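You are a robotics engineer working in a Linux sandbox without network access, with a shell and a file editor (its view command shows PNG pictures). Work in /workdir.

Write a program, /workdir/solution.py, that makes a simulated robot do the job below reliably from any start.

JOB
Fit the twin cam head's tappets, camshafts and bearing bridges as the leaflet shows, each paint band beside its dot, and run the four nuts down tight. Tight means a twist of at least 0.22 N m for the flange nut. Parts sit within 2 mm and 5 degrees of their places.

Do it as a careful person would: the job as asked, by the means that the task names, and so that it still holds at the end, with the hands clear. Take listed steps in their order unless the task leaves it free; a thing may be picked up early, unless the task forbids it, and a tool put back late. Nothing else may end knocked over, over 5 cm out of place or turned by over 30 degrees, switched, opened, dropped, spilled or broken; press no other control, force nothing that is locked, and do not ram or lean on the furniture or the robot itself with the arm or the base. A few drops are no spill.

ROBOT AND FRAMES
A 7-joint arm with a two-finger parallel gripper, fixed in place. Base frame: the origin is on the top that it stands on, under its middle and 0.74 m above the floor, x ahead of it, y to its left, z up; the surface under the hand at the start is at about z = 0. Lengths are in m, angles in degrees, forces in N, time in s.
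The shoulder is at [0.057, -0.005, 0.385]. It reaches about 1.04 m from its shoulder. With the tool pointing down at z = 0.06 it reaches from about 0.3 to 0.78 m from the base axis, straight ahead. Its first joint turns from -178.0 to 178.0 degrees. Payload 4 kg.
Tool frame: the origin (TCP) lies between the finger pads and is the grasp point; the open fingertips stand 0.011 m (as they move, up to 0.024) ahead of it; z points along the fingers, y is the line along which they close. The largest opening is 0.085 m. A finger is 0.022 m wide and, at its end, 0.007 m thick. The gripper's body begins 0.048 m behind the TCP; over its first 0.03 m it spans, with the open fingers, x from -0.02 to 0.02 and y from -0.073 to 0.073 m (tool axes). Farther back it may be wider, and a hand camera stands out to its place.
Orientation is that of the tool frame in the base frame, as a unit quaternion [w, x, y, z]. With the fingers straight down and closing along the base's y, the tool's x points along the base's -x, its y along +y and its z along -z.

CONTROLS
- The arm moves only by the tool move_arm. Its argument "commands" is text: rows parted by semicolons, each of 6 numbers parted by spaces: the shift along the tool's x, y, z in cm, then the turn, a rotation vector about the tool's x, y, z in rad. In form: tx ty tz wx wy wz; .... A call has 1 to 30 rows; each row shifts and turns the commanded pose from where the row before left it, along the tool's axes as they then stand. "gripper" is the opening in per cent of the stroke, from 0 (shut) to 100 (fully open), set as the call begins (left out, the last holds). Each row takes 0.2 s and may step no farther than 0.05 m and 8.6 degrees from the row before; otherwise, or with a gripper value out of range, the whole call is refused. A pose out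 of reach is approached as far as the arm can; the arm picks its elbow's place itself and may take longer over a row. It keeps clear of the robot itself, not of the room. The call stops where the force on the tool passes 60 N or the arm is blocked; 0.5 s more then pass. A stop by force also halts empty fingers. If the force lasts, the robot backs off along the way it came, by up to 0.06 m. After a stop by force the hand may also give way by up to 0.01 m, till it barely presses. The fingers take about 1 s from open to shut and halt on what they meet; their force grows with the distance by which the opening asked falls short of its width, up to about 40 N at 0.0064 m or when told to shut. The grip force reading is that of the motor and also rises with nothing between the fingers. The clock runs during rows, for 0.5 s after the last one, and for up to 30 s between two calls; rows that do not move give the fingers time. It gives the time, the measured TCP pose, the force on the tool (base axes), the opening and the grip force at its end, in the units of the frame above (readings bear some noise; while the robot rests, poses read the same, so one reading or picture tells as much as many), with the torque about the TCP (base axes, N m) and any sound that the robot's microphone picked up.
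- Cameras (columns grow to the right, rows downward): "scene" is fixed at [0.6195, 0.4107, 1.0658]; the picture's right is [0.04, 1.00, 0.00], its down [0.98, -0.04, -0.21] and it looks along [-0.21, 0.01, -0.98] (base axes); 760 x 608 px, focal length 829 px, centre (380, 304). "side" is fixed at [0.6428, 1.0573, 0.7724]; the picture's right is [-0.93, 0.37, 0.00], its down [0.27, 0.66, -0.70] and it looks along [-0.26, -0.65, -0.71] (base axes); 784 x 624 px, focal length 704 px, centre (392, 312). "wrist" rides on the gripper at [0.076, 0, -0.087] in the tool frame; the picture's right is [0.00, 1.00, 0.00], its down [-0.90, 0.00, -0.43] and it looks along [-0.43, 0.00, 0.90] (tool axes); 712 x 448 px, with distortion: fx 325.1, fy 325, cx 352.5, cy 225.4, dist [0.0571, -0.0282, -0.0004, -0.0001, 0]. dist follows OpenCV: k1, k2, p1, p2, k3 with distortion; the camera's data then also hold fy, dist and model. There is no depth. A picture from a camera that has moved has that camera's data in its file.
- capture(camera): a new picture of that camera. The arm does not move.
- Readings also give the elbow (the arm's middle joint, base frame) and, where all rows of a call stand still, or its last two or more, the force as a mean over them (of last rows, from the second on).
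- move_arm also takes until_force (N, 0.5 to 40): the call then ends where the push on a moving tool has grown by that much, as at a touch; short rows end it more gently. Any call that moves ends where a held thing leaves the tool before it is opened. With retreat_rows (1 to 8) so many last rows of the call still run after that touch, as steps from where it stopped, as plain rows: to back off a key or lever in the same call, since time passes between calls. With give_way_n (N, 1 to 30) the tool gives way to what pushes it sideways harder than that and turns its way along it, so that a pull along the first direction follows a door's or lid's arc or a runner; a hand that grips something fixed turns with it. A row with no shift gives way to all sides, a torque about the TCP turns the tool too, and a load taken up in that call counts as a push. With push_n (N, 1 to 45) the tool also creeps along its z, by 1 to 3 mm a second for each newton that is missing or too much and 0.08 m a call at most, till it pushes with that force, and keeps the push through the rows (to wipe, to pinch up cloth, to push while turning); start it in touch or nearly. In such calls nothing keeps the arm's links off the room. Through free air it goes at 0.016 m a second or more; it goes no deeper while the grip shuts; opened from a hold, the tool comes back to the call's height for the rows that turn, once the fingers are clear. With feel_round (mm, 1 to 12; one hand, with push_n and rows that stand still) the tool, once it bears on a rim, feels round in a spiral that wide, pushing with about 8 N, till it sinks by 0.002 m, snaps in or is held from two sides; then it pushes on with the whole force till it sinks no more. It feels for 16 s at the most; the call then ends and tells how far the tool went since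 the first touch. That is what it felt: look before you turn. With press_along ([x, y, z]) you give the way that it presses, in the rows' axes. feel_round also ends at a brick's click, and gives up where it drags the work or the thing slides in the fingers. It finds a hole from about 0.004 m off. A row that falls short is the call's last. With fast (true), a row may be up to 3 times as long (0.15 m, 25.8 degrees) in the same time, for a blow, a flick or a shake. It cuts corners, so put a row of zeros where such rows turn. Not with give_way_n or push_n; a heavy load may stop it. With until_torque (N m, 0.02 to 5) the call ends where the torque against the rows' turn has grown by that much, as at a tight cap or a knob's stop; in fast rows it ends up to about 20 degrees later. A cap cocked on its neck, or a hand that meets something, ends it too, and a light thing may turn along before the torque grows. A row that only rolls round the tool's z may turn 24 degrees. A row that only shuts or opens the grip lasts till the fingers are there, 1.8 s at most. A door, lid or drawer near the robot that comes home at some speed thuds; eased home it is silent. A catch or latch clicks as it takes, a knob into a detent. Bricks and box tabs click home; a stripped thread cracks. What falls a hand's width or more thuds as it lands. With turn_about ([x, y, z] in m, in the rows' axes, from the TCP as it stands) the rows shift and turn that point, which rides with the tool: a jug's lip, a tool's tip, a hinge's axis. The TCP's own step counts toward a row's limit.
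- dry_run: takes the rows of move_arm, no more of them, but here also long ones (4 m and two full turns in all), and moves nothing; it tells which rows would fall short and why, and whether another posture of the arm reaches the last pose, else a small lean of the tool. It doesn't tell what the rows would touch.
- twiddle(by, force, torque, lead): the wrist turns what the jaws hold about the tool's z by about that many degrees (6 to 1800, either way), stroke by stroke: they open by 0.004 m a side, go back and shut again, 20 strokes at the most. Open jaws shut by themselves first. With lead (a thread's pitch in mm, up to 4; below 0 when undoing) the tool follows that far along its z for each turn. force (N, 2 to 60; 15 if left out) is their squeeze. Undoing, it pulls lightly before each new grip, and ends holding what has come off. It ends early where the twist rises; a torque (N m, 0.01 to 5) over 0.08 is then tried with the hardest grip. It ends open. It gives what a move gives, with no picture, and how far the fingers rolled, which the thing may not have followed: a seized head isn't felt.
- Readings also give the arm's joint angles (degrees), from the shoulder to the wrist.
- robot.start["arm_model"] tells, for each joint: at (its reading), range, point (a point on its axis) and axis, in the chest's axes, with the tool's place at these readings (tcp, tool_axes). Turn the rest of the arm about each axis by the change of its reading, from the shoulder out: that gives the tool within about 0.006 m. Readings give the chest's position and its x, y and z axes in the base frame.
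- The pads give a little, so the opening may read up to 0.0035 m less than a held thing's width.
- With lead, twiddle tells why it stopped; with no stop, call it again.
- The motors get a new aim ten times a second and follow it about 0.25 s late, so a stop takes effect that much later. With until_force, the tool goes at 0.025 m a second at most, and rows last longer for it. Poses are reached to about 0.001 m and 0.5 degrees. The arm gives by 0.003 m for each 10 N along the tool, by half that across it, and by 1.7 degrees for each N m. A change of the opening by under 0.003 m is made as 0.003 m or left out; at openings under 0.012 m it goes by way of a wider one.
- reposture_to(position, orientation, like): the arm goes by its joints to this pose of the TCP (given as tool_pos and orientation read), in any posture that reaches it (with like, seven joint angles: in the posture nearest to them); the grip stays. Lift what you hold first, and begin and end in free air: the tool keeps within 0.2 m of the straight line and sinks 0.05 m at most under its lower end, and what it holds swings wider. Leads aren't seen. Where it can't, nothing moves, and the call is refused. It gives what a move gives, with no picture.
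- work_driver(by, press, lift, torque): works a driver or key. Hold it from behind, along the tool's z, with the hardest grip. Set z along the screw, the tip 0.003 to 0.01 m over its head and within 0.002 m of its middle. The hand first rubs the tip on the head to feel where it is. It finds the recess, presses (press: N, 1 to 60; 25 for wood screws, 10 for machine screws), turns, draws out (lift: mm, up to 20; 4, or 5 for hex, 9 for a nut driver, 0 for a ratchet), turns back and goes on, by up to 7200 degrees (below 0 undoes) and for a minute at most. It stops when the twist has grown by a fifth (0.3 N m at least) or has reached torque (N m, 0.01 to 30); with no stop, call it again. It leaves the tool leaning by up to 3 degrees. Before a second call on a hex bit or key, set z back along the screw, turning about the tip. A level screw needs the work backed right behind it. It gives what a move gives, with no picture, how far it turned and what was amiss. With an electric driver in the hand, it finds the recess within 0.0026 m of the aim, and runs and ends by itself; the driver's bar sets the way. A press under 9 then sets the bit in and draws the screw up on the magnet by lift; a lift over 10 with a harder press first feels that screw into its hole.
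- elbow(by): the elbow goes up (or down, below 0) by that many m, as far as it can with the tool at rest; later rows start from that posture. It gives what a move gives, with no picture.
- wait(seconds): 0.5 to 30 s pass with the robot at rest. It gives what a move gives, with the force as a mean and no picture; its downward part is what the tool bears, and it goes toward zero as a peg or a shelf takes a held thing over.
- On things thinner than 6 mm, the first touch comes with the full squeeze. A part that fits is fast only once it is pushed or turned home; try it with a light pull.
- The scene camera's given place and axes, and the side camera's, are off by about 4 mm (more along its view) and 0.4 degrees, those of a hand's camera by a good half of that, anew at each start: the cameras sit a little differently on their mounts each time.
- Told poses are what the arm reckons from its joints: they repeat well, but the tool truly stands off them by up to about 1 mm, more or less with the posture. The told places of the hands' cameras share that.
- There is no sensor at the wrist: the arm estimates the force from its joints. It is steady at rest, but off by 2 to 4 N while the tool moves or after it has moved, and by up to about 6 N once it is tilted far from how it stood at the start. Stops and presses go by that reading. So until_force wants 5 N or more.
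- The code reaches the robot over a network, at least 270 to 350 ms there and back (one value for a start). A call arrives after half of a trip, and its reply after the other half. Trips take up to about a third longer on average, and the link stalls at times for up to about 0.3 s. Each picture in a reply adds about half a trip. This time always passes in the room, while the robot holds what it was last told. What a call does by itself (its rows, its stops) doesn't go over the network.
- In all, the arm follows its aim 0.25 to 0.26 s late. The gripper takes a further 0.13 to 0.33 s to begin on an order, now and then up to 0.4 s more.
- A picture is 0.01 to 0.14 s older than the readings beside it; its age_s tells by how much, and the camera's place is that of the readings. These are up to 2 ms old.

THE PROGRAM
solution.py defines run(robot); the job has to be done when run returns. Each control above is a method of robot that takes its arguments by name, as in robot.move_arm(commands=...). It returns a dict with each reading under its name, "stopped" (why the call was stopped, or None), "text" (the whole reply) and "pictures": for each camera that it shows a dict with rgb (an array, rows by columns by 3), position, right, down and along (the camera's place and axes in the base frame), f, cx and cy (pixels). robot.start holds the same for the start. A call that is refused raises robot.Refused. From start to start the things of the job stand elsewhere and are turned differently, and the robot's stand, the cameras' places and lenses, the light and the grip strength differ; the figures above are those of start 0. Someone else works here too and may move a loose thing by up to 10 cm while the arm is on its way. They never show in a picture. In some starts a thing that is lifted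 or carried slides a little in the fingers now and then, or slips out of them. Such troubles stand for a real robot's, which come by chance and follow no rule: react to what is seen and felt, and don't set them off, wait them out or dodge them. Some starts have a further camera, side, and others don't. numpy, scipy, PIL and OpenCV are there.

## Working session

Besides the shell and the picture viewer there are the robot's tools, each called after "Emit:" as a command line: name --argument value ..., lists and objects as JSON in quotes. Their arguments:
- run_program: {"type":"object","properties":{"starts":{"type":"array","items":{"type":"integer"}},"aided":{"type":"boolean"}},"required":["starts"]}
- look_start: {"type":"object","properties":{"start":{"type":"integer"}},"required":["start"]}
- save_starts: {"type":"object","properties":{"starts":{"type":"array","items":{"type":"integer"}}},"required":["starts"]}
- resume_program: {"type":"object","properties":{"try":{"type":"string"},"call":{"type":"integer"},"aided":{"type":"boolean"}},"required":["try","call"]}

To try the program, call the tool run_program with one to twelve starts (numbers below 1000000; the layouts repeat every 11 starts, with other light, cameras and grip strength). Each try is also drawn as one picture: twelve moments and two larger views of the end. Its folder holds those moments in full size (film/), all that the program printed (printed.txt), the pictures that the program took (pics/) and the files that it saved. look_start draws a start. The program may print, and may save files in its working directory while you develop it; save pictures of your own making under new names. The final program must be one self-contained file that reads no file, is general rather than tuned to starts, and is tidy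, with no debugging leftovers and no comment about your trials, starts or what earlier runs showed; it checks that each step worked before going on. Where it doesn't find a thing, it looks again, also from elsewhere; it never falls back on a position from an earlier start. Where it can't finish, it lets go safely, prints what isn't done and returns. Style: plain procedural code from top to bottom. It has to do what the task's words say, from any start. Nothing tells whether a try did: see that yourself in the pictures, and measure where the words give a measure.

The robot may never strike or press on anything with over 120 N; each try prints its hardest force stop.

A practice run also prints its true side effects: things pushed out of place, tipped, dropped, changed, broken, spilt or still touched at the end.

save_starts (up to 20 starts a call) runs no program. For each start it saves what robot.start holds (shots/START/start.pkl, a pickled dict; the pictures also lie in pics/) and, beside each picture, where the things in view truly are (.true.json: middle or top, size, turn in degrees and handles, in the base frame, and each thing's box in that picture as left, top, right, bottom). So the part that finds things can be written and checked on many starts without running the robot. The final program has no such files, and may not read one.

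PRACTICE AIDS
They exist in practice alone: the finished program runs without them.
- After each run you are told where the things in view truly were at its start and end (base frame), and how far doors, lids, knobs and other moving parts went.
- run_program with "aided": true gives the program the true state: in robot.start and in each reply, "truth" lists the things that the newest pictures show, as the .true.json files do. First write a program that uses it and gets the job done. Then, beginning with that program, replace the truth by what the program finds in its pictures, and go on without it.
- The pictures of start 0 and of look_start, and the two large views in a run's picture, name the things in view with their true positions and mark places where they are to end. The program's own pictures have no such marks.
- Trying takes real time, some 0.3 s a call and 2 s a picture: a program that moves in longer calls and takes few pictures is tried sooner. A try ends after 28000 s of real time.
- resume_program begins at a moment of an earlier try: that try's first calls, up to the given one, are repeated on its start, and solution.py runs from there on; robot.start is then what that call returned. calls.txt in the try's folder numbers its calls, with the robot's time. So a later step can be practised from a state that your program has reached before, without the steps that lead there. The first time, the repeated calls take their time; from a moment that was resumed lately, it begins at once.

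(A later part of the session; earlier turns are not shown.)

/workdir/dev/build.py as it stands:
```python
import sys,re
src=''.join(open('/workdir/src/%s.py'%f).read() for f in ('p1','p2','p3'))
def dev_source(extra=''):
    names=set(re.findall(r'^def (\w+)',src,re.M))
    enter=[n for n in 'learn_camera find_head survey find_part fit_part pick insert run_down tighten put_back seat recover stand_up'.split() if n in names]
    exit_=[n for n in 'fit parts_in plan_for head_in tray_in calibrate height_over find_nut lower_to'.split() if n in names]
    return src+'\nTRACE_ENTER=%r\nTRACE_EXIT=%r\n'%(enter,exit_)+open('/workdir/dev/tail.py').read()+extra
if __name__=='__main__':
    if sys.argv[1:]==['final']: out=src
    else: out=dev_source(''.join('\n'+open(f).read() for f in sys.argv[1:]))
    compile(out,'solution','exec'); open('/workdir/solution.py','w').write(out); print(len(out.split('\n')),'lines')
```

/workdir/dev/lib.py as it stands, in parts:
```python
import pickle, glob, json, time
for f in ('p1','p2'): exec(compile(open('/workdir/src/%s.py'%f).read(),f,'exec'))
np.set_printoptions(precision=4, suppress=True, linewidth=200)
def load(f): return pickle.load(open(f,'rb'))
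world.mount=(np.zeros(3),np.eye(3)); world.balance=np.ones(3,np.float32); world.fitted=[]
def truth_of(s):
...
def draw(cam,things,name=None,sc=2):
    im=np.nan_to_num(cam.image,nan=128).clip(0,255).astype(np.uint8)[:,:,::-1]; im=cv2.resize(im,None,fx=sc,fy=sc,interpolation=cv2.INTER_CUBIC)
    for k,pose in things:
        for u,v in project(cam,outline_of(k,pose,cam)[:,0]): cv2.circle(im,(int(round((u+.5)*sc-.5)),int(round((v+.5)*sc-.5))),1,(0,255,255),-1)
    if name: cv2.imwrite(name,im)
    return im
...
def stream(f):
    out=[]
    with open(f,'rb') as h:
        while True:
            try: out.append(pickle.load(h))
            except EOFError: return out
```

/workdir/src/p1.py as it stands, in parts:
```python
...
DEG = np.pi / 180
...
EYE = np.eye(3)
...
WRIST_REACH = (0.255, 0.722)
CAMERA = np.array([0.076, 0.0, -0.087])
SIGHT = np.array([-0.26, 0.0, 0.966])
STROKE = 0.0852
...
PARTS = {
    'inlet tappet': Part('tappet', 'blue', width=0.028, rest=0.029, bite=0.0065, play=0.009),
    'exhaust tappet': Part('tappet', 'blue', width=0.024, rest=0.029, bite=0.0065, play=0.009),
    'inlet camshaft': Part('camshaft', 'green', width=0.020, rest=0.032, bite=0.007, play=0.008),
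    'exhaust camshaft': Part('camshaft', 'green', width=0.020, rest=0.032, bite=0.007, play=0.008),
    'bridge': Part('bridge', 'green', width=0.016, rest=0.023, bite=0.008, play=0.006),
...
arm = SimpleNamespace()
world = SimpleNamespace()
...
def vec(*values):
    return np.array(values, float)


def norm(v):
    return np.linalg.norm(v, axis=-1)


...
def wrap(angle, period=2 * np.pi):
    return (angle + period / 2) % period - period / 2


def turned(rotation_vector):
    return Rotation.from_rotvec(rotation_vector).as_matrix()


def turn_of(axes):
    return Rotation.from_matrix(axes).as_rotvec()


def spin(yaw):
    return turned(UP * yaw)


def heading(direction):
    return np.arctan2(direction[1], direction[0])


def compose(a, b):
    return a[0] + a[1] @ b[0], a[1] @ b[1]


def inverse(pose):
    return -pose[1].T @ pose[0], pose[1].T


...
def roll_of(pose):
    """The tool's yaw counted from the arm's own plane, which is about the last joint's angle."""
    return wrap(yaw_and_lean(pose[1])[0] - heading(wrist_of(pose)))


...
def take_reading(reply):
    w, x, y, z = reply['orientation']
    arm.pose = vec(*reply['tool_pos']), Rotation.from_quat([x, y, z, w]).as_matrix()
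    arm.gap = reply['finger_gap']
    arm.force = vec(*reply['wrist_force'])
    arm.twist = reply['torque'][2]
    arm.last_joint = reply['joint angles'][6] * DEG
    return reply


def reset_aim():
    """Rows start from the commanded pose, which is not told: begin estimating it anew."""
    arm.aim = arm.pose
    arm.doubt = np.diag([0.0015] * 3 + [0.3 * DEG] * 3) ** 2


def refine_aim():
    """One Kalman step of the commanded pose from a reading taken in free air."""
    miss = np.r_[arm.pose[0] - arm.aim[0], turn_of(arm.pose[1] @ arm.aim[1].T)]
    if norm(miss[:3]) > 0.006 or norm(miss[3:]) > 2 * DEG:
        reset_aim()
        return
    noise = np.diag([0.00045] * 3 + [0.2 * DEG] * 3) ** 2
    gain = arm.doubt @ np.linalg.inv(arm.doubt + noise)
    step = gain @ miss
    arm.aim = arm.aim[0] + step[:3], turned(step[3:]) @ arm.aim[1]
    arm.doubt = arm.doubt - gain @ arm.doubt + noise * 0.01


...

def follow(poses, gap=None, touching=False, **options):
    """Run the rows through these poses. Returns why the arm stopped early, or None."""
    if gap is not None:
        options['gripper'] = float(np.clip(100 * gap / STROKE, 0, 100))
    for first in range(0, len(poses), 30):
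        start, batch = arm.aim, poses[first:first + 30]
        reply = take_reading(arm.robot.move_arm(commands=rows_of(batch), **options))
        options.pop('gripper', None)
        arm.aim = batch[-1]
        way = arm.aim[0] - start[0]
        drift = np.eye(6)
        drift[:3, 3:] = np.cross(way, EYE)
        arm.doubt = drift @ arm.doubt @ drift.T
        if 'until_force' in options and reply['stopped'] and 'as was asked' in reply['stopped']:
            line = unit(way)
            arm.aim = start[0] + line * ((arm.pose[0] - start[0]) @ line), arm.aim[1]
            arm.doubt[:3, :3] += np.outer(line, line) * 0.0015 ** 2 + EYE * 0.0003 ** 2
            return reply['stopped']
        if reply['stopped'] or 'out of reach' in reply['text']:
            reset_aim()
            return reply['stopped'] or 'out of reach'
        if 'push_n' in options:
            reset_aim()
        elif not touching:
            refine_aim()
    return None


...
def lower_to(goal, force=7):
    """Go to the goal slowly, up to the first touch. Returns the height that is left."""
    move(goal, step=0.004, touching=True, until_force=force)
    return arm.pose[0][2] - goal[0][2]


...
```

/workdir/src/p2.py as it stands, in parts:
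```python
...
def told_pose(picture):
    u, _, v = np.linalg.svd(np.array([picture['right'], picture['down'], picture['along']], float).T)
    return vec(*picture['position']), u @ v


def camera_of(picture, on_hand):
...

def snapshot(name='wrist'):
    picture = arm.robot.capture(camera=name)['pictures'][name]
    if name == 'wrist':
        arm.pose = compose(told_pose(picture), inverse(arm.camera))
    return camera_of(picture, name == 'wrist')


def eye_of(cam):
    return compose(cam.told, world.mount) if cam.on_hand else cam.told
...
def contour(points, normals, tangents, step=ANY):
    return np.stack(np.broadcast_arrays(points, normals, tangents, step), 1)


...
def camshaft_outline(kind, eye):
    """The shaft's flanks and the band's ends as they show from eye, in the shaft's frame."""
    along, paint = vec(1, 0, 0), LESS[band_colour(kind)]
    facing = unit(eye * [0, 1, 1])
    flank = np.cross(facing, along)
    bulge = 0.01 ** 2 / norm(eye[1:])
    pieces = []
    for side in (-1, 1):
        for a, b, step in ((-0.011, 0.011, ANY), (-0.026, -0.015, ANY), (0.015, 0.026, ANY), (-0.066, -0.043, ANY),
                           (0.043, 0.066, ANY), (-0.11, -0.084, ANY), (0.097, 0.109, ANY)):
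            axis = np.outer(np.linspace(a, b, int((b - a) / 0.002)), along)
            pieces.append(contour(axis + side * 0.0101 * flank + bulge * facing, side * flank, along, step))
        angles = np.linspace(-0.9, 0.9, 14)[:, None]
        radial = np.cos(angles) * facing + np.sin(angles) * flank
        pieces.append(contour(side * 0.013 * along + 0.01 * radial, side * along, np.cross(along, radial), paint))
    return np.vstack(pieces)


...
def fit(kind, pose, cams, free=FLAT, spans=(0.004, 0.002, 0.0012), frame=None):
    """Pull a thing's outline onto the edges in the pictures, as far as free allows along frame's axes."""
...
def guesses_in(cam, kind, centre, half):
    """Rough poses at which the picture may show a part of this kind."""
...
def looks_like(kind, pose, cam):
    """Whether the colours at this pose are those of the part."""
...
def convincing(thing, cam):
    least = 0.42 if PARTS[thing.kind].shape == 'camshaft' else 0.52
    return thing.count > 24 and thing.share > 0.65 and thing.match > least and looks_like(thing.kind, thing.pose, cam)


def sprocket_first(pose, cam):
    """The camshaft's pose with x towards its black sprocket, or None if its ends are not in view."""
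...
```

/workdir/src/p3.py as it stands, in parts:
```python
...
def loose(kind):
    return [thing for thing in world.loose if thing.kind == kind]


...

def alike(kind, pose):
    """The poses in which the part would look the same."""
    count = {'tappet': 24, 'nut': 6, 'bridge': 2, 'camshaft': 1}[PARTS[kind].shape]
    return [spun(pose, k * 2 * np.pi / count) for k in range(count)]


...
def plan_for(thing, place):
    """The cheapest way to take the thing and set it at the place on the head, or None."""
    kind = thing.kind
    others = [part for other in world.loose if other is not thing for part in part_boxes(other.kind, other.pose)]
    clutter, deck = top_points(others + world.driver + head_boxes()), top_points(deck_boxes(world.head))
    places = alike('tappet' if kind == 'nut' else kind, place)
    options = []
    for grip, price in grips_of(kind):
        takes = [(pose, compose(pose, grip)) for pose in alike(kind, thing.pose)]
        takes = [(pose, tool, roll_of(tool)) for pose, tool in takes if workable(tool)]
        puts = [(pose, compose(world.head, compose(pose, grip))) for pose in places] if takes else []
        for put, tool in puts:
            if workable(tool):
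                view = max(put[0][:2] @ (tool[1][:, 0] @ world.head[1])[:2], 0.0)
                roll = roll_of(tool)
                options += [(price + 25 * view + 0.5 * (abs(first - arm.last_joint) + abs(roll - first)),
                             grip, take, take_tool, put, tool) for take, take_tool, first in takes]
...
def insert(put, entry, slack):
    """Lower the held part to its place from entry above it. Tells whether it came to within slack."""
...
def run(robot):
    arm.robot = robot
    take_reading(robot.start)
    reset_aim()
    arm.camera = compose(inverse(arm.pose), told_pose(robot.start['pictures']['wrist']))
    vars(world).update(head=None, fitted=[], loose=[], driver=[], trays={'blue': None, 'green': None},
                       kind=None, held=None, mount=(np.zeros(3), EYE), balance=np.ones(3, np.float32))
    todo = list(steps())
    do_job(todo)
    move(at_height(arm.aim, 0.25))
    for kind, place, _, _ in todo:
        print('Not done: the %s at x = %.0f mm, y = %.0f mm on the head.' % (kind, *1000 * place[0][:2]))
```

```bash
cd /workdir && ls -l --time-style=full-iso runs/013_start0 runs/013_start2 | cut -c30-; cat runs/013_start2/log.txt | cut -c1-230 | head -70
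```

```text
299 1970-01-01 00:00:00.000000000 +0000 calls.txt
096 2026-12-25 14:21:56.226954111 +0000 film
574 1970-01-01 00:00:00.000000000 +0000 film.png
327 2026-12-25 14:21:48.842953883 +0000 log.txt
096 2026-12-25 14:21:46.328313159 +0000 pics
642 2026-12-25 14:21:48.842953883 +0000 printed.txt
646 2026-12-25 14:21:48.838953883 +0000 replies.pkl
362 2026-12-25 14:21:14.619385049 +0000 solution.py
525 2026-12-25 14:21:46.366953806 +0000 states.pkl



299 1970-01-01 00:00:00.000000000 +0000 calls.txt
096 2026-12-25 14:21:57.162954140 +0000 film
540 1970-01-01 00:00:00.000000000 +0000 film.png
319 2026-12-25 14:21:49.530953904 +0000 log.txt
096 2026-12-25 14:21:46.877881250 +0000 pics
642 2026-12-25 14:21:49.530953904 +0000 printed.txt
474 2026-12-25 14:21:49.527772529 +0000 replies.pkl
362 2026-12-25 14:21:14.857588740 +0000 solution.py
111 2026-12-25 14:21:46.914953823 +0000 states.pkl
> learn_camera
  > find_head
    #1 pic scene settle[0. 0. 0.] e[0. 0. 0.]
    < head_in  <[342.8 315.1   0. ] y168.6>
    #2 t2.9 5r <[346.2 314.9 245. ] y-173.1 l[ 0.2 -0.1]> e[ 0.3 -0.6 -0.5] F[-0.3 -0.5  0.4] T-0.03 g85.1/0 j7 132  
    #3 pic wrist settle[ 0.1 -0.2  0.4] e[ 0.2 -0.3  0.3]
    < head_in  <[343.6 313.5   0. ] y168.9>
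  < find_head  True
  #4 t5.8 4r <[365.2 309.7 178.2] y167.9 l[-0.1  0.1]> e[0.6 0.7 0.3] F[ 1.4 -0.6 -1.6] T-0.09 g85.1/0 j7 117  
  #5 pic wrist settle[-0.5  0.2  0.4] e[-0.2  0.5  0.6]
  #6 t10.7 16r <[329.2 297.1 178.1] y48.1 l[-0.1  0. ]> e[-0.1 -0.6  0.2] F[ 2.1  2.9 -0.9] T-0.10 g85.1/0 j7 23  
  #7 pic wrist settle[1.8 0.6 1. ] e[1.7 0.2 1.2]
  #8 t15.4 16r <[337.  333.8 178.5] y-72.2 l[0.3 0.1]> e[-0.1 -0.1  0.6] F[-0.2 -2.4 -0.7] T0.02 g85.1/0 j7 -78  
  #9 pic wrist settle[ 0.5 -0.9  0.1] e[ 0.5 -0.9  0.6]
  < calibrate  <[343.2 312.1   0. ] y168.9>
  < fit learn_camera {head <[343.1 312.   -0. ] y168.9> n321 s0.94 m0.80 d[ 0.   0.1 -0. ] [ 0. -0.  0.]}
  < fit learn_camera {head <[343.2 312.1   0. ] y168.9> n338 s0.94 m0.79 d[-0.1  0.   0. ] [0. 0. 0.]}
  < fit learn_camera {head <[343.1 312.2  -0. ] y168.9> n343 s0.96 m0.80 d[ 0.  -0.1 -0. ] [-0.  0.  0.]}
< learn_camera  True
#10 pic scene settle[0. 0. 0.] e[ 0.5 -0.9  0.6]
< tray_in  [649.3 317.1   6. ]
< tray_in  [ 40.7 327.    6. ]
> survey [ 40.7 327.    6. ] [inlet camshaft exhaust camshaft bridge]
  #11 t21.2 12r <[ 49.8 328.8 251.6] y15.7 l[-0.  -0.1]> e[-0.4 -0.9 -0.2] F[ 0.6  0.3 -0.1] T-0.08 g85.1/0 j7 -78  
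  #12 pic wrist settle[1.2 0.1 0.3] e[ 1.  -0.3  0.2]
  < parts_in  [{exhaust camshaft <[ 51.1 318.6  32. ] y172.3> n135 s0.91 m0.47 d[-0.1  0.6 -0. ] [ 0.  -0.   0.3]}]
  < parts_in  [{bridge <[ 99.2 387.   23. ] y172.2> n108 s1.00 m0.86 d[-0.   0.2  0. ] [-0.  -0.   0.2]} {bridge <[ 94.6 353.3  23. ] y172.1> n108 s1.00 m0.86 d[0.1 0.1 0. ] [ 0.  -0.  -0.4]}]
< survey  None
> survey [649.3 317.1   6. ] [inlet tappet exhaust tappet nut]
  #13 t26.9 17r <[655.4 310.1 252.6] y-49.3 l[ 0.3 -0. ]> e[-0.3  0.5  0.8] F[ 1.1 -2.1 -0.3] T-0.07 g85.1/0 j7 -71  
  #14 pic wrist settle[ 0.8 -0.8 -0.2] e[ 0.6 -0.6  0.1]
  < parts_in  [{inlet tappet <[737.1 280.1  29. ] y0.0> n48 s1.00 m0.81 d[-0.4  0.   0. ] [ 0. -0.  0.]} {inlet tappet <[640.2 257.2  29. ] y-0.0> n48 s1.00 m0.77 d[-0.1 -0.3  0. ] [-0.  0. -0.]} {inlet tappet <[591.5 245.8  29. ]
  < parts_in  [{exhaust tappet <[676.  322.1  29. ] y-0.0> n48 s1.00 m0.64 d[-0.4 -0.4  0. ] [ 0.  0. -0.]} {exhaust tappet <[724.6 333.6  29. ] y0.0> n48 s1.00 m0.64 d[-0.  -0.2  0. ] [ 0. -0.  0.]} {exhaust tappet <[627.5 310.6 
  < parts_in  [{nut <[712.1 387.6  19. ] y42.3> n54 s1.00 m0.75 d[0.2 0.2 0. ] [ 0.  -0.   0.3]} {nut <[565.5 353.1  19. ] y42.6> n54 s1.00 m0.72 d[-0.5 -0.1  0. ] [ 0.  -0.   0.6]} {nut <[614.5 364.8  19. ] y42.1> n54 s1.00 m0.70
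< survey  None
> fit_part inlet tappet <[-75.  28.  71.] y0.0> 0.0160 0.0030
  #15 t29.7 1r <[655.4 310.3 252.1] y-49.2 l[0.2 0.1]> e[-0.2  0.4 -0.2] F[ 0.5 -1.5  0.1] T-0.23 g37.3/0 j7 -71 gap=0.0370 
  < plan_for  {grip=<[ 0.   0.  16.8] y0.0 l[0. 0.]> take=<[591.5 245.8  29. ] y-0.0> put=<[-75.  28.  71.] y0.0>}
Traceback (most recent call last):
  File "solution.py", line 1229, in run
    _run(Spy(robot))
    ~~~~^^^^^^^^^^^^
  File "solution.py", line 1144, in run
    do_job(todo)
    ~~~~~~^^^^^^
  File "solution.py", line 1131, in do_job
    if not fit_part(kind, place, entry, slack) or kind == 'nut' and not run_down(place):
           ~~~~~~~~^^^^^^^^^^^^^^^^^^^^^^^^^^^
  File "solution.py", line 1216, in g
    try: out = f(*a, **kw)
               ~^^^^^^^^^^
  File "solution.py", line 1031, in fit_part
    world.loose.remove(thing)
    ~~~~~~~~~~~~~~~~~~^^^^^^^
ValueError: The truth value of an array with more than one element is ambiguous. Use a.any() or a.all()

END mount [-0.4  1.5 -5.2] [-0.5 -2.3 -1.1] balance [101.1 100.4  98.6]
```

```bash
cd /workdir && cat > w/t13.py <<'E'
exec(open('/workdir/dev/lib.py').read())
import sys
np.set_printoptions(precision=2)
from scipy.optimize import least_squares
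for run in sys.argv[1:]:
    R=stream(run+'/replies.pkl'); take_reading(R[0][2]); P0=arm.pose
    C=(np.zeros(3),EYE); obs=[(C,told_pose(R[0][2]['pictures']['wrist']),arm.pose)]
    for name,kw,r in R[1:]:
        if name=='move_arm':
            for row in kw['commands'].split(';'):
                v=np.array(row.split(),float); C=compose(C,(v[:3]/100,turned(v[3:])))
            take_reading(r)
            if r['stopped']: break
        if name=='capture' and 'wrist' in r['pictures']: obs.append((C,told_pose(r['pictures']['wrist']),arm.pose))
    rel0=compose(inverse(P0),obs[0][1])
    def res(x,show=False):
        A=(P0[0]+x[:3],turned(x[3:6])@P0[1]); rel=(rel0[0]+x[6:9],rel0[1]@turned(x[9:]));out=[]
        for C,T,P in obs:
            aim=compose(A,C);t=compose(T,inverse(rel))
            e1=np.r_[(t[0]-aim[0])*1000,turn_of(t[1]@aim[1].T)/DEG];e2=np.r_[(P[0]-aim[0])*1000,turn_of(P[1]@aim[1].T)/DEG]
            out+=[e1,e2*.5]
            if show: print('cam-aim',e1,' read-aim',e2)
        if show: print('rel',rel[0]*1000,turn_of(rel[1])/DEG,'from start',rel0[0]*1000)
        return np.concatenate(out)
    res(least_squares(res,np.zeros(12)).x,True)
E
python3 w/t13.py runs/013_start0 runs/013_start2
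```

```text
cam-aim [ 0.03 -0.11 -0.38  0.03 -0.   -0.03]  read-aim [-0.31  0.53 -0.18  0.01  0.04 -0.02]
cam-aim [ 0.09 -0.24 -0.08 -0.09 -0.05 -0.29]  read-aim [-0.13  0.73 -0.28 -0.22  0.03 -0.31]
cam-aim [ 0.24 -0.01 -0.03 -0.14  0.1   0.25]  read-aim [ 0.17  1.16 -0.16 -0.21  0.18  0.28]
cam-aim [-0.14  0.06  0.54 -0.02  0.04 -0.05]  read-aim [0.55 0.82 0.37 0.09 0.16 0.12]
cam-aim [ 0.17 -0.08  0.    0.05 -0.01 -0.11]  read-aim [ 0.27 -0.12  0.39  0.21 -0.12  0.  ]
cam-aim [-0.2  -0.24 -0.23 -0.13  0.16  0.08]  read-aim [-0.11  0.19 -0.11 -0.08  0.11  0.13]
cam-aim [-0.23 -0.27  0.12 -0.11  0.04  0.16]  read-aim [-0.23  0.26  0.14  0.05 -0.03  0.17]
rel [ 76.11   0.42 -86.01] [-19.92 -20.06  88.34] from start [ 75.83  -0.23 -85.75]
cam-aim [-0.05 -0.09 -0.37 -0.04 -0.12  0.04]  read-aim [-0.77  0.17 -0.09  0.05  0.01 -0.11]
cam-aim [ 0.41 -0.52 -0.45  0.05  0.21 -0.23]  read-aim [-0.48 -0.16 -0.54  0.15  0.24 -0.32]
cam-aim [ 0.08  0.39 -0.05 -0.09 -0.04 -0.06]  read-aim [-0.08  0.61 -0.2  -0.03  0.04 -0.16]
cam-aim [ 0.61  0.03  0.65 -0.13  0.18  0.15]  read-aim [-0.48 -0.19 -0.1   0.03  0.18 -0.01]
cam-aim [ 0.14 -0.08  0.18 -0.13 -0.04  0.05]  read-aim [-0.42  0.03  0.42 -0.24 -0.11 -0.18]
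cam-aim [-0.15  0.09  0.08 -0.1   0.09  0.04]  read-aim [-0.63 -0.05  0.06 -0.12  0.05 -0.08]
cam-aim [-0.14  0.05 -0.02 -0.13 -0.1   0.02]  read-aim [-0.7   0.11  0.47 -0.21 -0.12 -0.13]
rel [ 75.44   0.12 -86.05] [-19.91 -19.93  88.53] from start [ 74.9  -0.2 -85.6]
```

```bash
cd /workdir && python3 - <<'E'
s=open('src/p1.py').read()
s=s.replace("CAMERA = np.array([0.076, 0.0, -0.087])","CAMERA = np.array([0.0756, 0.0, -0.0859])")
s=s.replace("arm.pose = vec(*reply['tool_pos']), Rotation","arm.pose = vec(*reply['tool_pos']) - arm.bias, Rotation")
s=s.replace('''from a reading taken in free air."""''','''from the pose at which the tool stands in free air."""''')
s=s.replace("noise = np.diag([0.00045] * 3 + [0.2 * DEG] * 3) ** 2","noise = np.diag([0.0003] * 3 + [0.15 * DEG] * 3) ** 2")
s=s.replace("def follow(poses, gap=None, touching=False, **options):","def follow(poses, gap=None, **options):")
s=s.replace('''        if 'push_n' in options:
            reset_aim()
        elif not touching:
            refine_aim()
''','''        if 'push_n' in options or norm(arm.pose[0] - arm.aim[0]) > 0.012:
            reset_aim()
''')
s=s.replace(" touching=True,","").replace(", touching=True","")
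open('src/p1.py','w').write(s)
s=open('src/p2.py').read()
s=s.replace('''        arm.pose = compose(told_pose(picture), inverse(arm.camera))
''','''        pose = compose(told_pose(picture), inverse(arm.camera))
        arm.bias += 0.15 * (arm.pose[0] - pose[0])
        arm.pose = pose
        refine_aim()
''')
s=s.replace('''def snapshot(name='wrist'):
''','''def snapshot(name='wrist'):
    """A new picture. The hand camera's told place is also the steadiest reading of the tool's pose."""
''')
open('src/p2.py','w').write(s)
s=open('src/p3.py').read()
s=s.replace('''    arm.robot = robot
    take_reading(robot.start)
    reset_aim()
    arm.camera = compose(inverse(arm.pose), told_pose(robot.start['pictures']['wrist']))
''','''    arm.robot, arm.bias = robot, np.zeros(3)
    take_reading(robot.start)
    camera = told_pose(robot.start['pictures']['wrist'])
    arm.camera = CAMERA, arm.pose[1].T @ camera[1]
    arm.bias = arm.pose[0] - compose(camera, inverse(arm.camera))[0]
    take_reading(robot.start)
    reset_aim()
''')
s=s.replace("world.loose.remove(thing)","world.loose = [other for other in world.loose if other is not thing]")
open('src/p3.py','w').write(s)
E
sed -i "s/for f in ('p1','p2'): exec/for f in ('p1','p2','p3'): exec/; s/^world.mount=/arm.bias=np.zeros(3); world.mount=/" dev/lib.py
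cat >> dev/lib.py <<'E'
import warnings; warnings.simplefilter('ignore')
_cache={}
def run_data(run):
    if run not in _cache: _cache[run]=(stream('/workdir/runs/%s/replies.pkl'%run),{s[0]:s for s in stream('/workdir/runs/%s/states.pkl'%run)})
    return _cache[run]
def decoded(p): return dict(p,rgb=cv2.imdecode(p['rgb'],cv2.IMREAD_COLOR))
def at(run,n):
    """restore world/arm as at picture n and return its cam"""
    R,S=run_data(run); vars(world).update(S[n][1]); vars(arm).update(S[n][2])
    name,p=list(R[n][2]['pictures'].items())[0]
    return camera_of(decoded(p),name=='wrist')
def raw(run,n): return list(map(decoded,run_data(run)[0][n][2]['pictures'].values()))[0]['rgb']
def sheet(ims,cols,name='/workdir/w/a.png'):
    H=max(i.shape[0] for i in ims);W=max(i.shape[1] for i in ims)
    ims=[cv2.copyMakeBorder(i,0,H-i.shape[0],0,W-i.shape[1],0) for i in ims]
    while len(ims)%cols: ims.append(np.zeros_like(ims[0]))
    cv2.imwrite(name,np.vstack([np.hstack(ims[k:k+cols]) for k in range(0,len(ims),cols)]))
def sh(t): return '{%s %s y%.1f n%d s%.2f m%.2f d%s %s}'%(t.kind,(t.pose[0]*1000).round(1),heading(t.pose[1][:,0])/DEG,t.count,t.share,t.match,(t.shift[:3]*1000).round(1),(t.shift[3:]/DEG).round(1))
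E
cat > dev/pics.py <<'E'
# usage: pics.py run cols scale n[@x0,y0,x1,y1] ...   -> w/a.png
import sys
exec(open('/workdir/dev/lib.py').read())
run,cols,sc=sys.argv[1],int(sys.argv[2]),float(sys.argv[3]); ims=[]
for a in sys.argv[4:]:
    r=run
    if ':' in a: r,a=a.split(':')
    n,*c=a.split('@'); im=raw(r,int(n))[:,:,::-1]
    if c: x0,y0,x1,y1=map(int,c[0].split(',')); im=im[y0:y1,x0:x1]
    im=cv2.resize(im,None,fx=sc,fy=sc,interpolation=cv2.INTER_CUBIC if sc>1 else cv2.INTER_AREA)
    cv2.putText(im,(r[9:]+' ' if r!=run else '')+n,(4,16),0,.55,(0,255,255),2); ims.append(im)
sheet(ims,cols)
E
cat > w/t14.py <<'E'
exec(open('/workdir/dev/lib.py').read())
cam=at('013_start2',12); th=[]
for k in ('inlet camshaft','exhaust camshaft'):
    for g in guesses_in(cam,k,vec(.04,.327,.032),.2):
        t=fit(k,g,[cam],spans=(0.005, 0.003, 0.002, 0.0015)); print(sh(t),looks_like(k,t.pose,cam),sprocket_first(t.pose,cam) is not None); th.append((k,t.pose))
draw(cam,th,'w/a.png',1.5)
E
python3 w/t14.py
```

```text
{inlet camshaft [ 43.5 263.4  32. ] y173.3 n124 s0.84 m0.40 d[-0.2  1.  -0. ] [ 0.   0.  -0.7]} True True
{inlet camshaft [-77.7 273.3  32. ] y5.2 n90 s0.61 m0.23 d[ 2.  -0.1 -0. ] [-0.  -0.  -0.8]} False True
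{inlet camshaft [-68.5 335.5  32. ] y171.7 n102 s0.69 m0.23 d[-2.4 -0.7 -0. ] [-0.  -0.  -0.3]} False True
{inlet camshaft [-98.8 426.8  32. ] y170.1 n52 s0.74 m0.39 d[-0.5 -5.1 -0. ] [-0.  -0.  -5.9]} False False
{exhaust camshaft [ 51.1 318.6  32. ] y172.3 n135 s0.91 m0.47 d[-0.7  0.6 -0. ] [ 0.  -0.   0.3]} True True
{exhaust camshaft [-21.5 392.9  32. ] y169.3 n91 s0.64 m0.33 d[0.4 0.3 0. ] [-0.   0.   1.3]} False False
{exhaust camshaft [ 69.8 261.7  32. ] y2.6 n96 s0.65 m0.26 d[-6.4 -3.1  0. ] [ 0.   0.  -1.4]} False True
{exhaust camshaft [-158.9  158.9   32. ] y33.0 n51 s0.35 m0.13 d[ 1.4  0.2 -0. ] [ 0.  0. -1.]} False True
```

View /workdir/w/a.png

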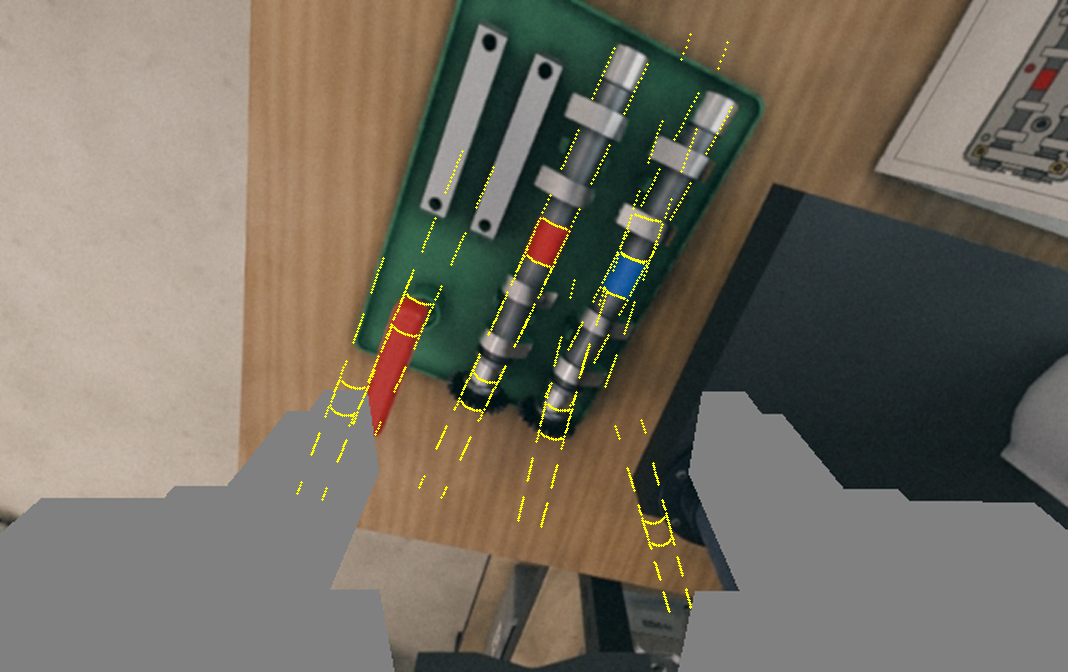

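```bash
cd /workdir && python3 - <<'E'
s=open('src/p2.py').read()
a=s.index("        for a, b, step in ((-0.011"); b=s.index("        angles = np.linspace(-0.9")
s=s[:a]+'''        for a, b, radius in ((0, 0.012, 0.0101), (0.015, 0.026, 0.01), (0.044, 0.065, 0.01), (0.096, 0.11, 0.011)):
            xs = np.arange(a + 0.001, b, 0.002 if radius == 0.01 else 0.001)
            axis = np.outer(np.r_[-xs, xs], along)
            pieces.append(contour(axis + side * radius * flank + bulge * facing, side * flank, along))
'''+s[b:]
s=s.replace("least = 0.42 if","least = 0.33 if")
open('src/p2.py','w').write(s)
E
python3 w/t14.py | grep "True True"
cat > dev/smoke.py <<'E'
"""Kinematic smoke test: real code paths, ideal perception results."""
import sys,os,pickle,numpy as np
sys.path.insert(0,'/workdir/dev'); import build
os.makedirs('/workdir/w/smoke',exist_ok=True); os.chdir('/workdir/w/smoke')
G={'__name__':'sol'}; exec(compile(build.dev_source(),'solution','exec'),G); globals().update({k:v for k,v in G.items() if not k.startswith('__')})
import json,glob
S=int(sys.argv[1]); st=pickle.load(open(f'/workdir/shots/{S}/start.pkl','rb'))
T={}
for f in glob.glob(f'/workdir/shots/{S}/pics/*.true.json'):
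    for t in json.load(open(f))['things']: T[(t['name'],tuple(t['centre']))]=t
T=list(T.values()); h=[t for t in T if t['name']=='twin cam head'][0]; H=(vec(*h['centre'][:2],0),spin(h['yaw']*DEG))
L=[]
for t in T:
    k={'bearing bridge':'bridge','flange nut':'nut'}.get(t['name'],t['name'])
    if k in PARTS:
        A=spin((t['yaw']+90*(k=='bridge')+30*(k=='nut'))*DEG); L.append(SimpleNamespace(kind=k,pose=(vec(*t['centre'][:2],PARTS[k].rest)-0.008*A[:,0]*('cam' in k),A)))
N=[t for t in L if t.kind=='nut']
if len(N)>1: L.append(SimpleNamespace(kind='nut',pose=(2*N[-1].pose[0]-N[-2].pose[0],N[0].pose[1])))
class Fake:
    Refused=Exception; start=st
    def __init__(s):
        w,x,y,z=st['orientation']; s.P=(vec(*st['tool_pos']),Rotation.from_quat([x,y,z,w]).as_matrix()); s.gap=.085; s.t=0; s.j=st['joint angles'][6]*DEG; s.turns=0; s.tw=0
        s.rel=(CAMERA,s.P[1].T@told_pose(st['pictures']['wrist'])[1])
    def dry_run(s,commands):
        assert len(commands.split(';'))<=30; return {'text':'every row is in reach'}
    def capture(s,camera):
        p=dict(st['pictures'][camera]); s.t+=.55
        if camera=='wrist': c=compose(s.P,s.rel); p['position']=c[0]; p['right'],p['down'],p['along']=c[1].T
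        return {'pictures':{camera:p},'text':''}
    def move_arm(s,commands,gripper=None,**kw):
        rows=[np.array(r.split(),float) for r in commands.split(';')]; assert len(rows)<=30; stopped=None
        if gripper is not None:
            s.t+=1.2; s.gap=gripper*STROKE/100
            if gripper==0:
                near=[t for t in L if norm(t.pose[0]-s.P[0])<.035]
                s.gap=PARTS[near[0].kind].width if near else .013
                if near: L[:]=[t for t in L if t is not near[0]]; s.turns=0
        for v in rows:
            pure=not np.any(np.abs(v[:5])>1e-5)
            assert norm(v[:3])<=5 and norm(v[3:])<=(24 if pure else 8.6)*DEG,v
            r0=roll_of(s.P); s.P=compose(s.P,(v[:3]/100,turned(v[3:]))); s.j+=wrap(roll_of(s.P)-r0)*(1 if pure else .85); s.t+=.2*max(1,abs(v[5])/DEG/12)
            assert abs(s.j)<176*DEG,s.j/DEG
            if s.gap<.014 and pure: s.turns+=v[5]
            s.tw=min(max(0,s.turns/DEG-2180)*.023,.5)
            if s.tw>kw.get('until_torque',9): stopped='twist as was asked'; s.turns=2180*DEG; s.tw=0; break
        s.t+=.85; x,y,z,w=Rotation.from_matrix(s.P[1]).as_quat()
        return dict(st,tool_pos=s.P[0],orientation=[w,x,y,z],finger_gap=s.gap,clock=s.t,stopped=stopped,text='',pictures={},torque=[0,0,s.tw],**{'joint angles':[0]*6+[s.j/DEG]})
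def ideal(name,f):
    real=G[name]
    def g(*a,**k): return f(real(*a,**k),*a,**k)
    G[name]=g
def good(kind,pose): return SimpleNamespace(kind=kind,pose=pose,shift=np.zeros(6),spread=np.zeros(6),count=200,share=1,match=1)
G['head_in']=lambda *a:H; G['calibrate']=lambda *a:H
ideal('fit',lambda r,kind,pose,*a,**k:good(kind,pose)); ideal('convincing',lambda *a:True); ideal('mean_colour',lambda *a:np.full(3,100.))
G['parts_in']=lambda cam,kind,c,half:[good(t.kind,t.pose) for t in L if t.kind==kind and norm(t.pose[0]-c)<half]
G['DEV'].replay=True
G['run'](Fake())
E
for s in 0 2 9; do python3 dev/smoke.py $s; done; grep -h "plan_for" w/smoke/log.txt | cut -c1-150
```

```text
{inlet camshaft [ 43.5 263.3  32. ] y173.8 n165 s0.88 m0.44 d[-0.3  1.1  0. ] [ 0.   0.  -0.2]} True True
{exhaust camshaft [ 51.1 318.7  32. ] y172.4 n171 s0.91 m0.53 d[-0.7  0.5 -0. ] [-0.  -0.   0.4]} True True
Traceback (most recent call last):
  File "solution", line 1234, in run
  File "solution", line 1149, in run
  File "solution", line 1133, in do_job
  File "solution", line 1221, in g
  File "solution", line 1032, in fit_part
  File "solution", line 1221, in g
  File "solution", line 912, in plan_for
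  File "solution", line 895, in alike
KeyError: 'tappet'

robot time 327, calls 222, pics 68, real 3
Traceback (most recent call last):
  File "solution", line 1234, in run
  File "solution", line 1149, in run
  File "solution", line 1133, in do_job
  File "solution", line 1221, in g
  File "solution", line 1032, in fit_part
  File "solution", line 1221, in g
  File "solution", line 912, in plan_for
  File "solution", line 895, in alike
KeyError: 'tappet'

robot time 336, calls 222, pics 68, real 3
Traceback (most recent call last):
  File "solution", line 1234, in run
  File "solution", line 1149, in run
  File "solution", line 1133, in do_job
  File "solution", line 1221, in g
  File "solution", line 1032, in fit_part
  File "solution", line 1221, in g
  File "solution", line 912, in plan_for
  File "solution", line 895, in alike
KeyError: 'tappet'

robot time 332, calls 222, pics 68, real 3
  < plan_for  {grip=<[ 0.   0.  16.8] y0.0 l[0. 0.]> take=<[ 585. -218.   29.] y-96.0> put=<[-75.  28.  71.] y0.0>}
  < plan_for  {grip=<[ 0.   0.  16.8] y0.0 l[0. 0.]> take=<[ 626. -248.   29.] y-21.0> put=<[-34.2  28.   71. ] y0.0>}
  < plan_for  {grip=<[ 0.   0.  16.8] y0.0 l[0. 0.]> take=<[ 666. -277.   29.] y-66.0> put=<[34.2 28.  71. ] y-45.0>}
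  < plan_for  {grip=<[ 0.   0.  16.8] y0.0 l[0. 0.]> take=<[ 707. -306.   29.] y-66.0> put=<[75. 28. 71.] y0.0>}
  < plan_for  {grip=<[ 0.   0.  17.1] y0.0 l[0. 0.]> take=<[ 618. -174.   29.] y-21.0> put=<[-75. -28.  71.] y0.0>}
  < plan_for  {grip=<[ 0.   0.  17.1] y0.0 l[0. 0.]> take=<[ 658. -203.   29.] y-21.0> put=<[-34.2 -28.   71. ] y-15.0>}
  < plan_for  {grip=<[ 0.   0.  17.1] y0.0 l[0. 0.]> take=<[ 699. -233.   29.] y-21.0> put=<[ 34.2 -28.   71. ] y45.0>}
  < plan_for  {grip=<[-1.2  0.  17.2] y0.0 l[3. 0.]> take=<[ 739. -262.   29.] y-6.0> put=<[ 75. -28.  71.] y0.0>}
  < plan_for  {grip=<[ 8.  -1.8 16.7] y0.0 l[0. 6.]> take=<[202.  177.8  32. ] y139.0> put=<[ 0. 28. 86.] y0.0>}
  < plan_for  {grip=<[ 8.   0.  16.8] y0.0 l[0. 0.]> take=<[239.  219.8  32. ] y139.0> put=<[  0. -28.  86.] y0.0>}
  < plan_for  {grip=<[ 0.   0.  15.9] y0.0 l[0. 0.]> take=<[293. 225.  23.] y-41.0> put=<[-102.5    0.   104. ] y-90.0>}
  < plan_for  {grip=<[ 2.5  0.  16.2] y0.0 l[-6.  0.]> take=<[316. 250.  23.] y-41.0> put=<[102.5   0.  104. ] y-90.0>}
  File "solution", line 912, in plan_for
```

```bash
cd /workdir && python3 - <<'E'
s=open('src/p3.py').read()
s=s.replace('''def alike(kind, pose):
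    """The poses in which the part would look the same."""
    count = {'tappet': 24, 'nut': 6, 'bridge': 2, 'camshaft': 1}[PARTS[kind].shape]
    return''','''def turns_of(pose, count):
    return''')
s=s.replace("    places = alike('tappet' if kind == 'nut' else kind, place)\n","    symmetry = {'tappet': 24, 'nut': 6, 'bridge': 2, 'camshaft': 1}[PARTS[kind].shape]\n    places = turns_of(place, 24 if kind == 'nut' else symmetry)\n")
s=s.replace("alike(kind, thing.pose)","turns_of(thing.pose, symmetry)")
open('src/p3.py','w').write(s)
E
for s in 0 2 9; do python3 dev/smoke.py $s; done; python3 dev/build.py
```

```text
robot time 1127, calls 607, pics 160, real 5
robot time 1128, calls 607, pics 160, real 5
robot time 1103, calls 584, pics 154, real 5
1238 lines
```

Emit:
run_program --starts '[0,2,6,9]'

```text
start 0: the program ran to its end; ended at 486 s after 314 calls; force stops 0; side effects: none; picture: runs/014_start0/film.png
truly, at the start (base frame, m): twin cam head middle [0.41, 0.368, 0.058], turned 11.0 degrees; inlet tappet middle [0.333, 0.043, 0.017], turned 96.0 degrees; inlet tappet middle [0.327, 0.092, 0.017], turned 96.0 degrees; inlet tappet middle [0.322, 0.142, 0.017], turned 96.0 degrees; inlet tappet middle [0.316, 0.192, 0.017], turned 96.0 degrees; inlet camshaft middle [0.302, 0.682, 0.032], turned 89.0 degrees; exhaust tappet middle [0.387, 0.049, 0.017], turned 96.0 degrees; exhaust tappet middle [0.382, 0.098, 0.017], turned 96.0 degrees; exhaust tappet middle [0.376, 0.148, 0.017], turned 96.0 degrees; exhaust tappet middle [0.371, 0.198, 0.017], turned 96.0 degrees; exhaust camshaft middle [0.358, 0.681, 0.032], turned 89.0 degrees; bearing bridge middle [0.397, 0.635, 0.014], turned -1.0 degrees; bearing bridge middle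 [0.431, 0.634, 0.014], turned -1.0 degrees; flange nut middle [0.442, 0.055, 0.015], turned 96.0 degrees; flange nut middle [0.437, 0.104, 0.015], turned 96.0 degrees; flange nut middle [0.431, 0.154, 0.015], turned 96.0 degrees
truly, at the end (base frame, m): twin cam head middle [0.41, 0.368, 0.058], turned 11.0 degrees; inlet tappet middle [0.479, 0.41, 0.058], turned -72.0 degrees; inlet tappet middle [0.439, 0.402, 0.058], turned 122.0 degrees; inlet tappet middle [0.371, 0.389, 0.058], turned 122.0 degrees; inlet tappet middle [0.331, 0.382, 0.058], turned 153.0 degrees; inlet camshaft middle [0.413, 0.397, 0.086], turned 11.0 degrees; exhaust tappet middle [0.49, 0.355, 0.058], turned -88.0 degrees; exhaust tappet middle [0.449, 0.347, 0.058], turned 153.0 degrees; exhaust tappet middle [0.381, 0.334, 0.058], turned 122.0 degrees; exhaust tappet middle [0.341, 0.327, 0.058], turned 107.0 degrees; exhaust camshaft middle [0.358, 0.685, 0.032], turned 89.0 degrees; bearing bridge middle [0.397, 0.635, 0.014], turned -1.0 degrees; bearing bridge middle [0.431, 0.634, 0.014], turned -1.0 degrees; flange nut middle [0.442, 0.055, 0.015], turned 96.0 degrees; flange nut middle [0.436, 0.104, 0.015], turned 96.0 degrees; flange nut middle [0.431, 0.154, 0.015], turned 96.0 degrees
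Not done: the exhaust camshaft at x = 0 mm, y = -28 mm on the head.
Not done: the bridge at x = -102 mm, y = 0 mm on the head.
Not done: the bridge at x = 102 mm, y = 0 mm on the head.
Not done: the nut at x = -102 mm, y = -47 mm on the head.
Not done: the nut at x = -102 mm, y = 47 mm on the head.
Not done: the nut at x = 102 mm, y = -47 mm on the head.
Not done: the nut at x = 102 mm, y = 47 mm on the head.
robot time 486, calls 314, pics 100, real 659

start 2: the program ran to its end; ended at 754 s after 503 calls; force stops 0; side effects: none; picture: runs/014_start2/film.png
truly, at the start (base frame, m): twin cam head middle [0.343, 0.312, 0.058], turned 169.0 degrees; inlet tappet middle [0.736, 0.28, 0.017], turned -167.0 degrees; inlet tappet middle [0.688, 0.269, 0.017], turned -167.0 degrees; inlet tappet middle [0.639, 0.258, 0.017], turned -167.0 degrees; inlet tappet middle [0.59, 0.246, 0.017], turned -167.0 degrees; inlet camshaft middle [0.036, 0.265, 0.032], turned 172.0 degrees; exhaust tappet middle [0.724, 0.334, 0.017], turned -167.0 degrees; exhaust tappet middle [0.675, 0.323, 0.017], turned -167.0 degrees; exhaust tappet middle [0.627, 0.311, 0.017], turned -167.0 degrees; exhaust tappet middle [0.578, 0.3, 0.017], turned -167.0 degrees; exhaust camshaft middle [0.043, 0.32, 0.032], turned 172.0 degrees; bearing bridge middle [0.094, 0.353, 0.014], turned 82.0 degrees; bearing bridge middle [0.099, 0.387, 0.014], turned 82.0 degrees; flange nut middle [0.711, 0.388, 0.015], turned -167.0 degrees; flange nut middle [0.663, 0.376, 0.015], turned -167.0 degrees; flange nut middle [0.614, 0.365, 0.015], turned -167.0 degrees
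truly, at the end (base frame, m): twin cam head middle [0.343, 0.312, 0.058], turned 169.0 degrees; inlet tappet middle [0.263, 0.3, 0.058], turned -72.0 degrees; inlet tappet middle [0.303, 0.292, 0.058], turned -148.0 degrees; inlet tappet middle [0.371, 0.278, 0.058], turned -148.0 degrees; inlet tappet middle [0.411, 0.27, 0.058], turned 2.0 degrees; inlet camshaft middle [0.33, 0.286, 0.086], turned 169.0 degrees; exhaust tappet middle [0.274, 0.354, 0.058], turned -58.0 degrees; exhaust tappet middle [0.314, 0.346, 0.058], turned -148.0 degrees; exhaust tappet middle [0.382, 0.333, 0.058], turned -148.0 degrees; exhaust tappet middle [0.422, 0.325, 0.058], turned 2.0 degrees; exhaust camshaft middle [0.047, 0.32, 0.032], turned 172.0 degrees; bearing bridge middle [0.094, 0.353, 0.014], turned 82.0 degrees; bearing bridge middle [0.099, 0.387, 0.014], turned 82.0 degrees; flange nut middle [0.711, 0.387, 0.015], turned -167.0 degrees; flange nut middle [0.662, 0.376, 0.015], turned -167.0 degrees; flange nut middle [0.614, 0.365, 0.015], turned -167.0 degrees
Not done: the exhaust camshaft at x = 0 mm, y = -28 mm on the head.
Not done: the bridge at x = -102 mm, y = 0 mm on the head.
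Not done: the bridge at x = 102 mm, y = 0 mm on the head.
Not done: the nut at x = -102 mm, y = -47 mm on the head.
Not done: the nut at x = -102 mm, y = 47 mm on the head.
Not done: the nut at x = 102 mm, y = -47 mm on the head.
Not done: the nut at x = 102 mm, y = 47 mm on the head.
robot time 754, calls 503, pics 181, real 1091

start 6: the program ran to its end; ended at 774 s after 498 calls; force stops 0; side effects: none; picture: runs/014_start6/film.png
truly, at the start (base frame, m): twin cam head middle [0.353, 0.415, 0.058], turned 159.0 degrees; inlet tappet middle [0.747, 0.35, 0.017], turned -161.0 degrees; inlet tappet middle [0.7, 0.333, 0.017], turned -161.0 degrees; inlet tappet middle [0.653, 0.317, 0.017], turned -161.0 degrees; inlet tappet middle [0.606, 0.301, 0.017], turned -161.0 degrees; inlet camshaft middle [0.028, 0.326, 0.032], turned 165.0 degrees; exhaust tappet middle [0.729, 0.402, 0.017], turned -161.0 degrees; exhaust tappet middle [0.682, 0.385, 0.017], turned -161.0 degrees; exhaust tappet middle [0.635, 0.369, 0.017], turned -161.0 degrees; exhaust tappet middle [0.588, 0.352, 0.017], turned -161.0 degrees; exhaust camshaft middle [0.042, 0.38, 0.032], turned 165.0 degrees; bearing bridge middle [0.096, 0.407, 0.014], turned 75.0 degrees; bearing bridge middle [0.105, 0.44, 0.014], turned 75.0 degrees; flange nut middle [0.711, 0.454, 0.015], turned -161.0 degrees; flange nut middle [0.664, 0.437, 0.015], turned -161.0 degrees; flange nut middle [0.617, 0.421, 0.015], turned -161.0 degrees
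truly, at the end (base frame, m): twin cam head middle [0.353, 0.415, 0.058], turned 159.0 degrees; inlet tappet middle [0.272, 0.416, 0.058], turned -62.0 degrees; inlet tappet middle [0.311, 0.401, 0.058], turned -137.0 degrees; inlet tappet middle [0.375, 0.376, 0.058], turned -137.0 degrees; inlet tappet middle [0.413, 0.361, 0.058], turned -2.0 degrees; inlet camshaft middle [0.335, 0.392, 0.086], turned 159.0 degrees; exhaust tappet middle [0.293, 0.468, 0.058], turned -76.0 degrees; exhaust tappet middle [0.331, 0.453, 0.058], turned -151.0 degrees; exhaust tappet middle [0.395, 0.428, 0.058], turned -137.0 degrees; exhaust tappet middle [0.433, 0.413, 0.058], turned -3.0 degrees; exhaust camshaft middle [0.042, 0.38, 0.032], turned 165.0 degrees; bearing bridge middle [0.096, 0.407, 0.014], turned 75.0 degrees; bearing bridge middle [0.105, 0.44, 0.014], turned 75.0 degrees; flange nut middle [0.711, 0.454, 0.015], turned -161.0 degrees; flange nut middle [0.664, 0.437, 0.015], turned -161.0 degrees; flange nut middle [0.617, 0.421, 0.015], turned -161.0 degrees
Not done: the exhaust camshaft at x = 0 mm, y = -28 mm on the head.
Not done: the bridge at x = -102 mm, y = 0 mm on the head.
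Not done: the bridge at x = 102 mm, y = 0 mm on the head.
Not done: the nut at x = -102 mm, y = -47 mm on the head.
Not done: the nut at x = -102 mm, y = 47 mm on the head.
Not done: the nut at x = 102 mm, y = -47 mm on the head.
Not done: the nut at x = 102 mm, y = 47 mm on the head.
robot time 774, calls 498, pics 203, real 1110

start 9: the program ran to its end; ended at 412 s after 275 calls; force stops 0; side effects: none; picture: runs/014_start9/film.png
truly, at the start (base frame, m): twin cam head middle [0.476, 0.002, 0.058], turned 5.0 degrees; inlet tappet middle [0.707, -0.306, 0.017], turned 144.0 degrees; inlet tappet middle [0.666, -0.277, 0.017], turned 144.0 degrees; inlet tappet middle [0.626, -0.248, 0.017], turned 144.0 degrees; inlet tappet middle [0.585, -0.218, 0.017], turned 144.0 degrees; inlet camshaft middle [0.196, 0.183, 0.032], turned 139.0 degrees; exhaust tappet middle [0.739, -0.262, 0.017], turned 144.0 degrees; exhaust tappet middle [0.699, -0.233, 0.017], turned 144.0 degrees; exhaust tappet middle [0.658, -0.203, 0.017], turned 144.0 degrees; exhaust tappet middle [0.618, -0.174, 0.017], turned 144.0 degrees; exhaust camshaft middle [0.233, 0.225, 0.032], turned 139.0 degrees; bearing bridge middle [0.293, 0.225, 0.014], turned 49.0 degrees; bearing bridge middle [0.316, 0.25, 0.014], turned 49.0 degrees; flange nut middle [0.771, -0.218, 0.015], turned 144.0 degrees; flange nut middle [0.731, -0.188, 0.015], turned 144.0 degrees; flange nut middle [0.69, -0.159, 0.015], turned 144.0 degrees
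truly, at the end (base frame, m): twin cam head middle [0.476, 0.002, 0.058], turned 5.0 degrees; inlet tappet middle [0.549, 0.036, 0.058], turned -167.0 degrees; inlet tappet middle [0.508, 0.033, 0.058], turned 164.0 degrees; inlet tappet middle [0.44, 0.027, 0.058], turned 180.0 degrees; inlet tappet middle [0.399, 0.023, 0.058], turned -121.0 degrees; inlet camshaft middle [0.196, 0.183, 0.032], turned 139.0 degrees; exhaust tappet middle [0.739, -0.262, 0.018], turned 145.0 degrees; exhaust tappet middle [0.513, -0.023, 0.058], turned 178.0 degrees; exhaust tappet middle [0.444, -0.029, 0.058], turned 164.0 degrees; exhaust tappet middle [0.404, -0.032, 0.058], turned 164.0 degrees; exhaust camshaft middle [0.233, 0.225, 0.032], turned 139.0 degrees; bearing bridge middle [0.293, 0.225, 0.014], turned 49.0 degrees; bearing bridge middle [0.316, 0.25, 0.014], turned 49.0 degrees; flange nut middle [0.771, -0.217, 0.015], turned 144.0 degrees; flange nut middle [0.73, -0.188, 0.015], turned 144.0 degrees; flange nut middle [0.69, -0.159, 0.015], turned 144.0 degrees
Not done: the exhaust tappet at x = 75 mm, y = -28 mm on the head.
Not done: the inlet camshaft at x = 0 mm, y = 28 mm on the head.
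Not done: the exhaust camshaft at x = 0 mm, y = -28 mm on the head.
Not done: the bridge at x = -102 mm, y = 0 mm on the head.
Not done: the bridge at x = 102 mm, y = 0 mm on the head.
Not done: the nut at x = -102 mm, y = -47 mm on the head.
Not done: the nut at x = -102 mm, y = 47 mm on the head.
Not done: the nut at x = 102 mm, y = -47 mm on the head.
Not done: the nut at x = 102 mm, y = 47 mm on the head.
robot time 411, calls 275, pics 90, real 567
```

```bash
cd /workdir; ls runs | tail -4
```

```text
014_start0
014_start2
014_start6
014_start9
```

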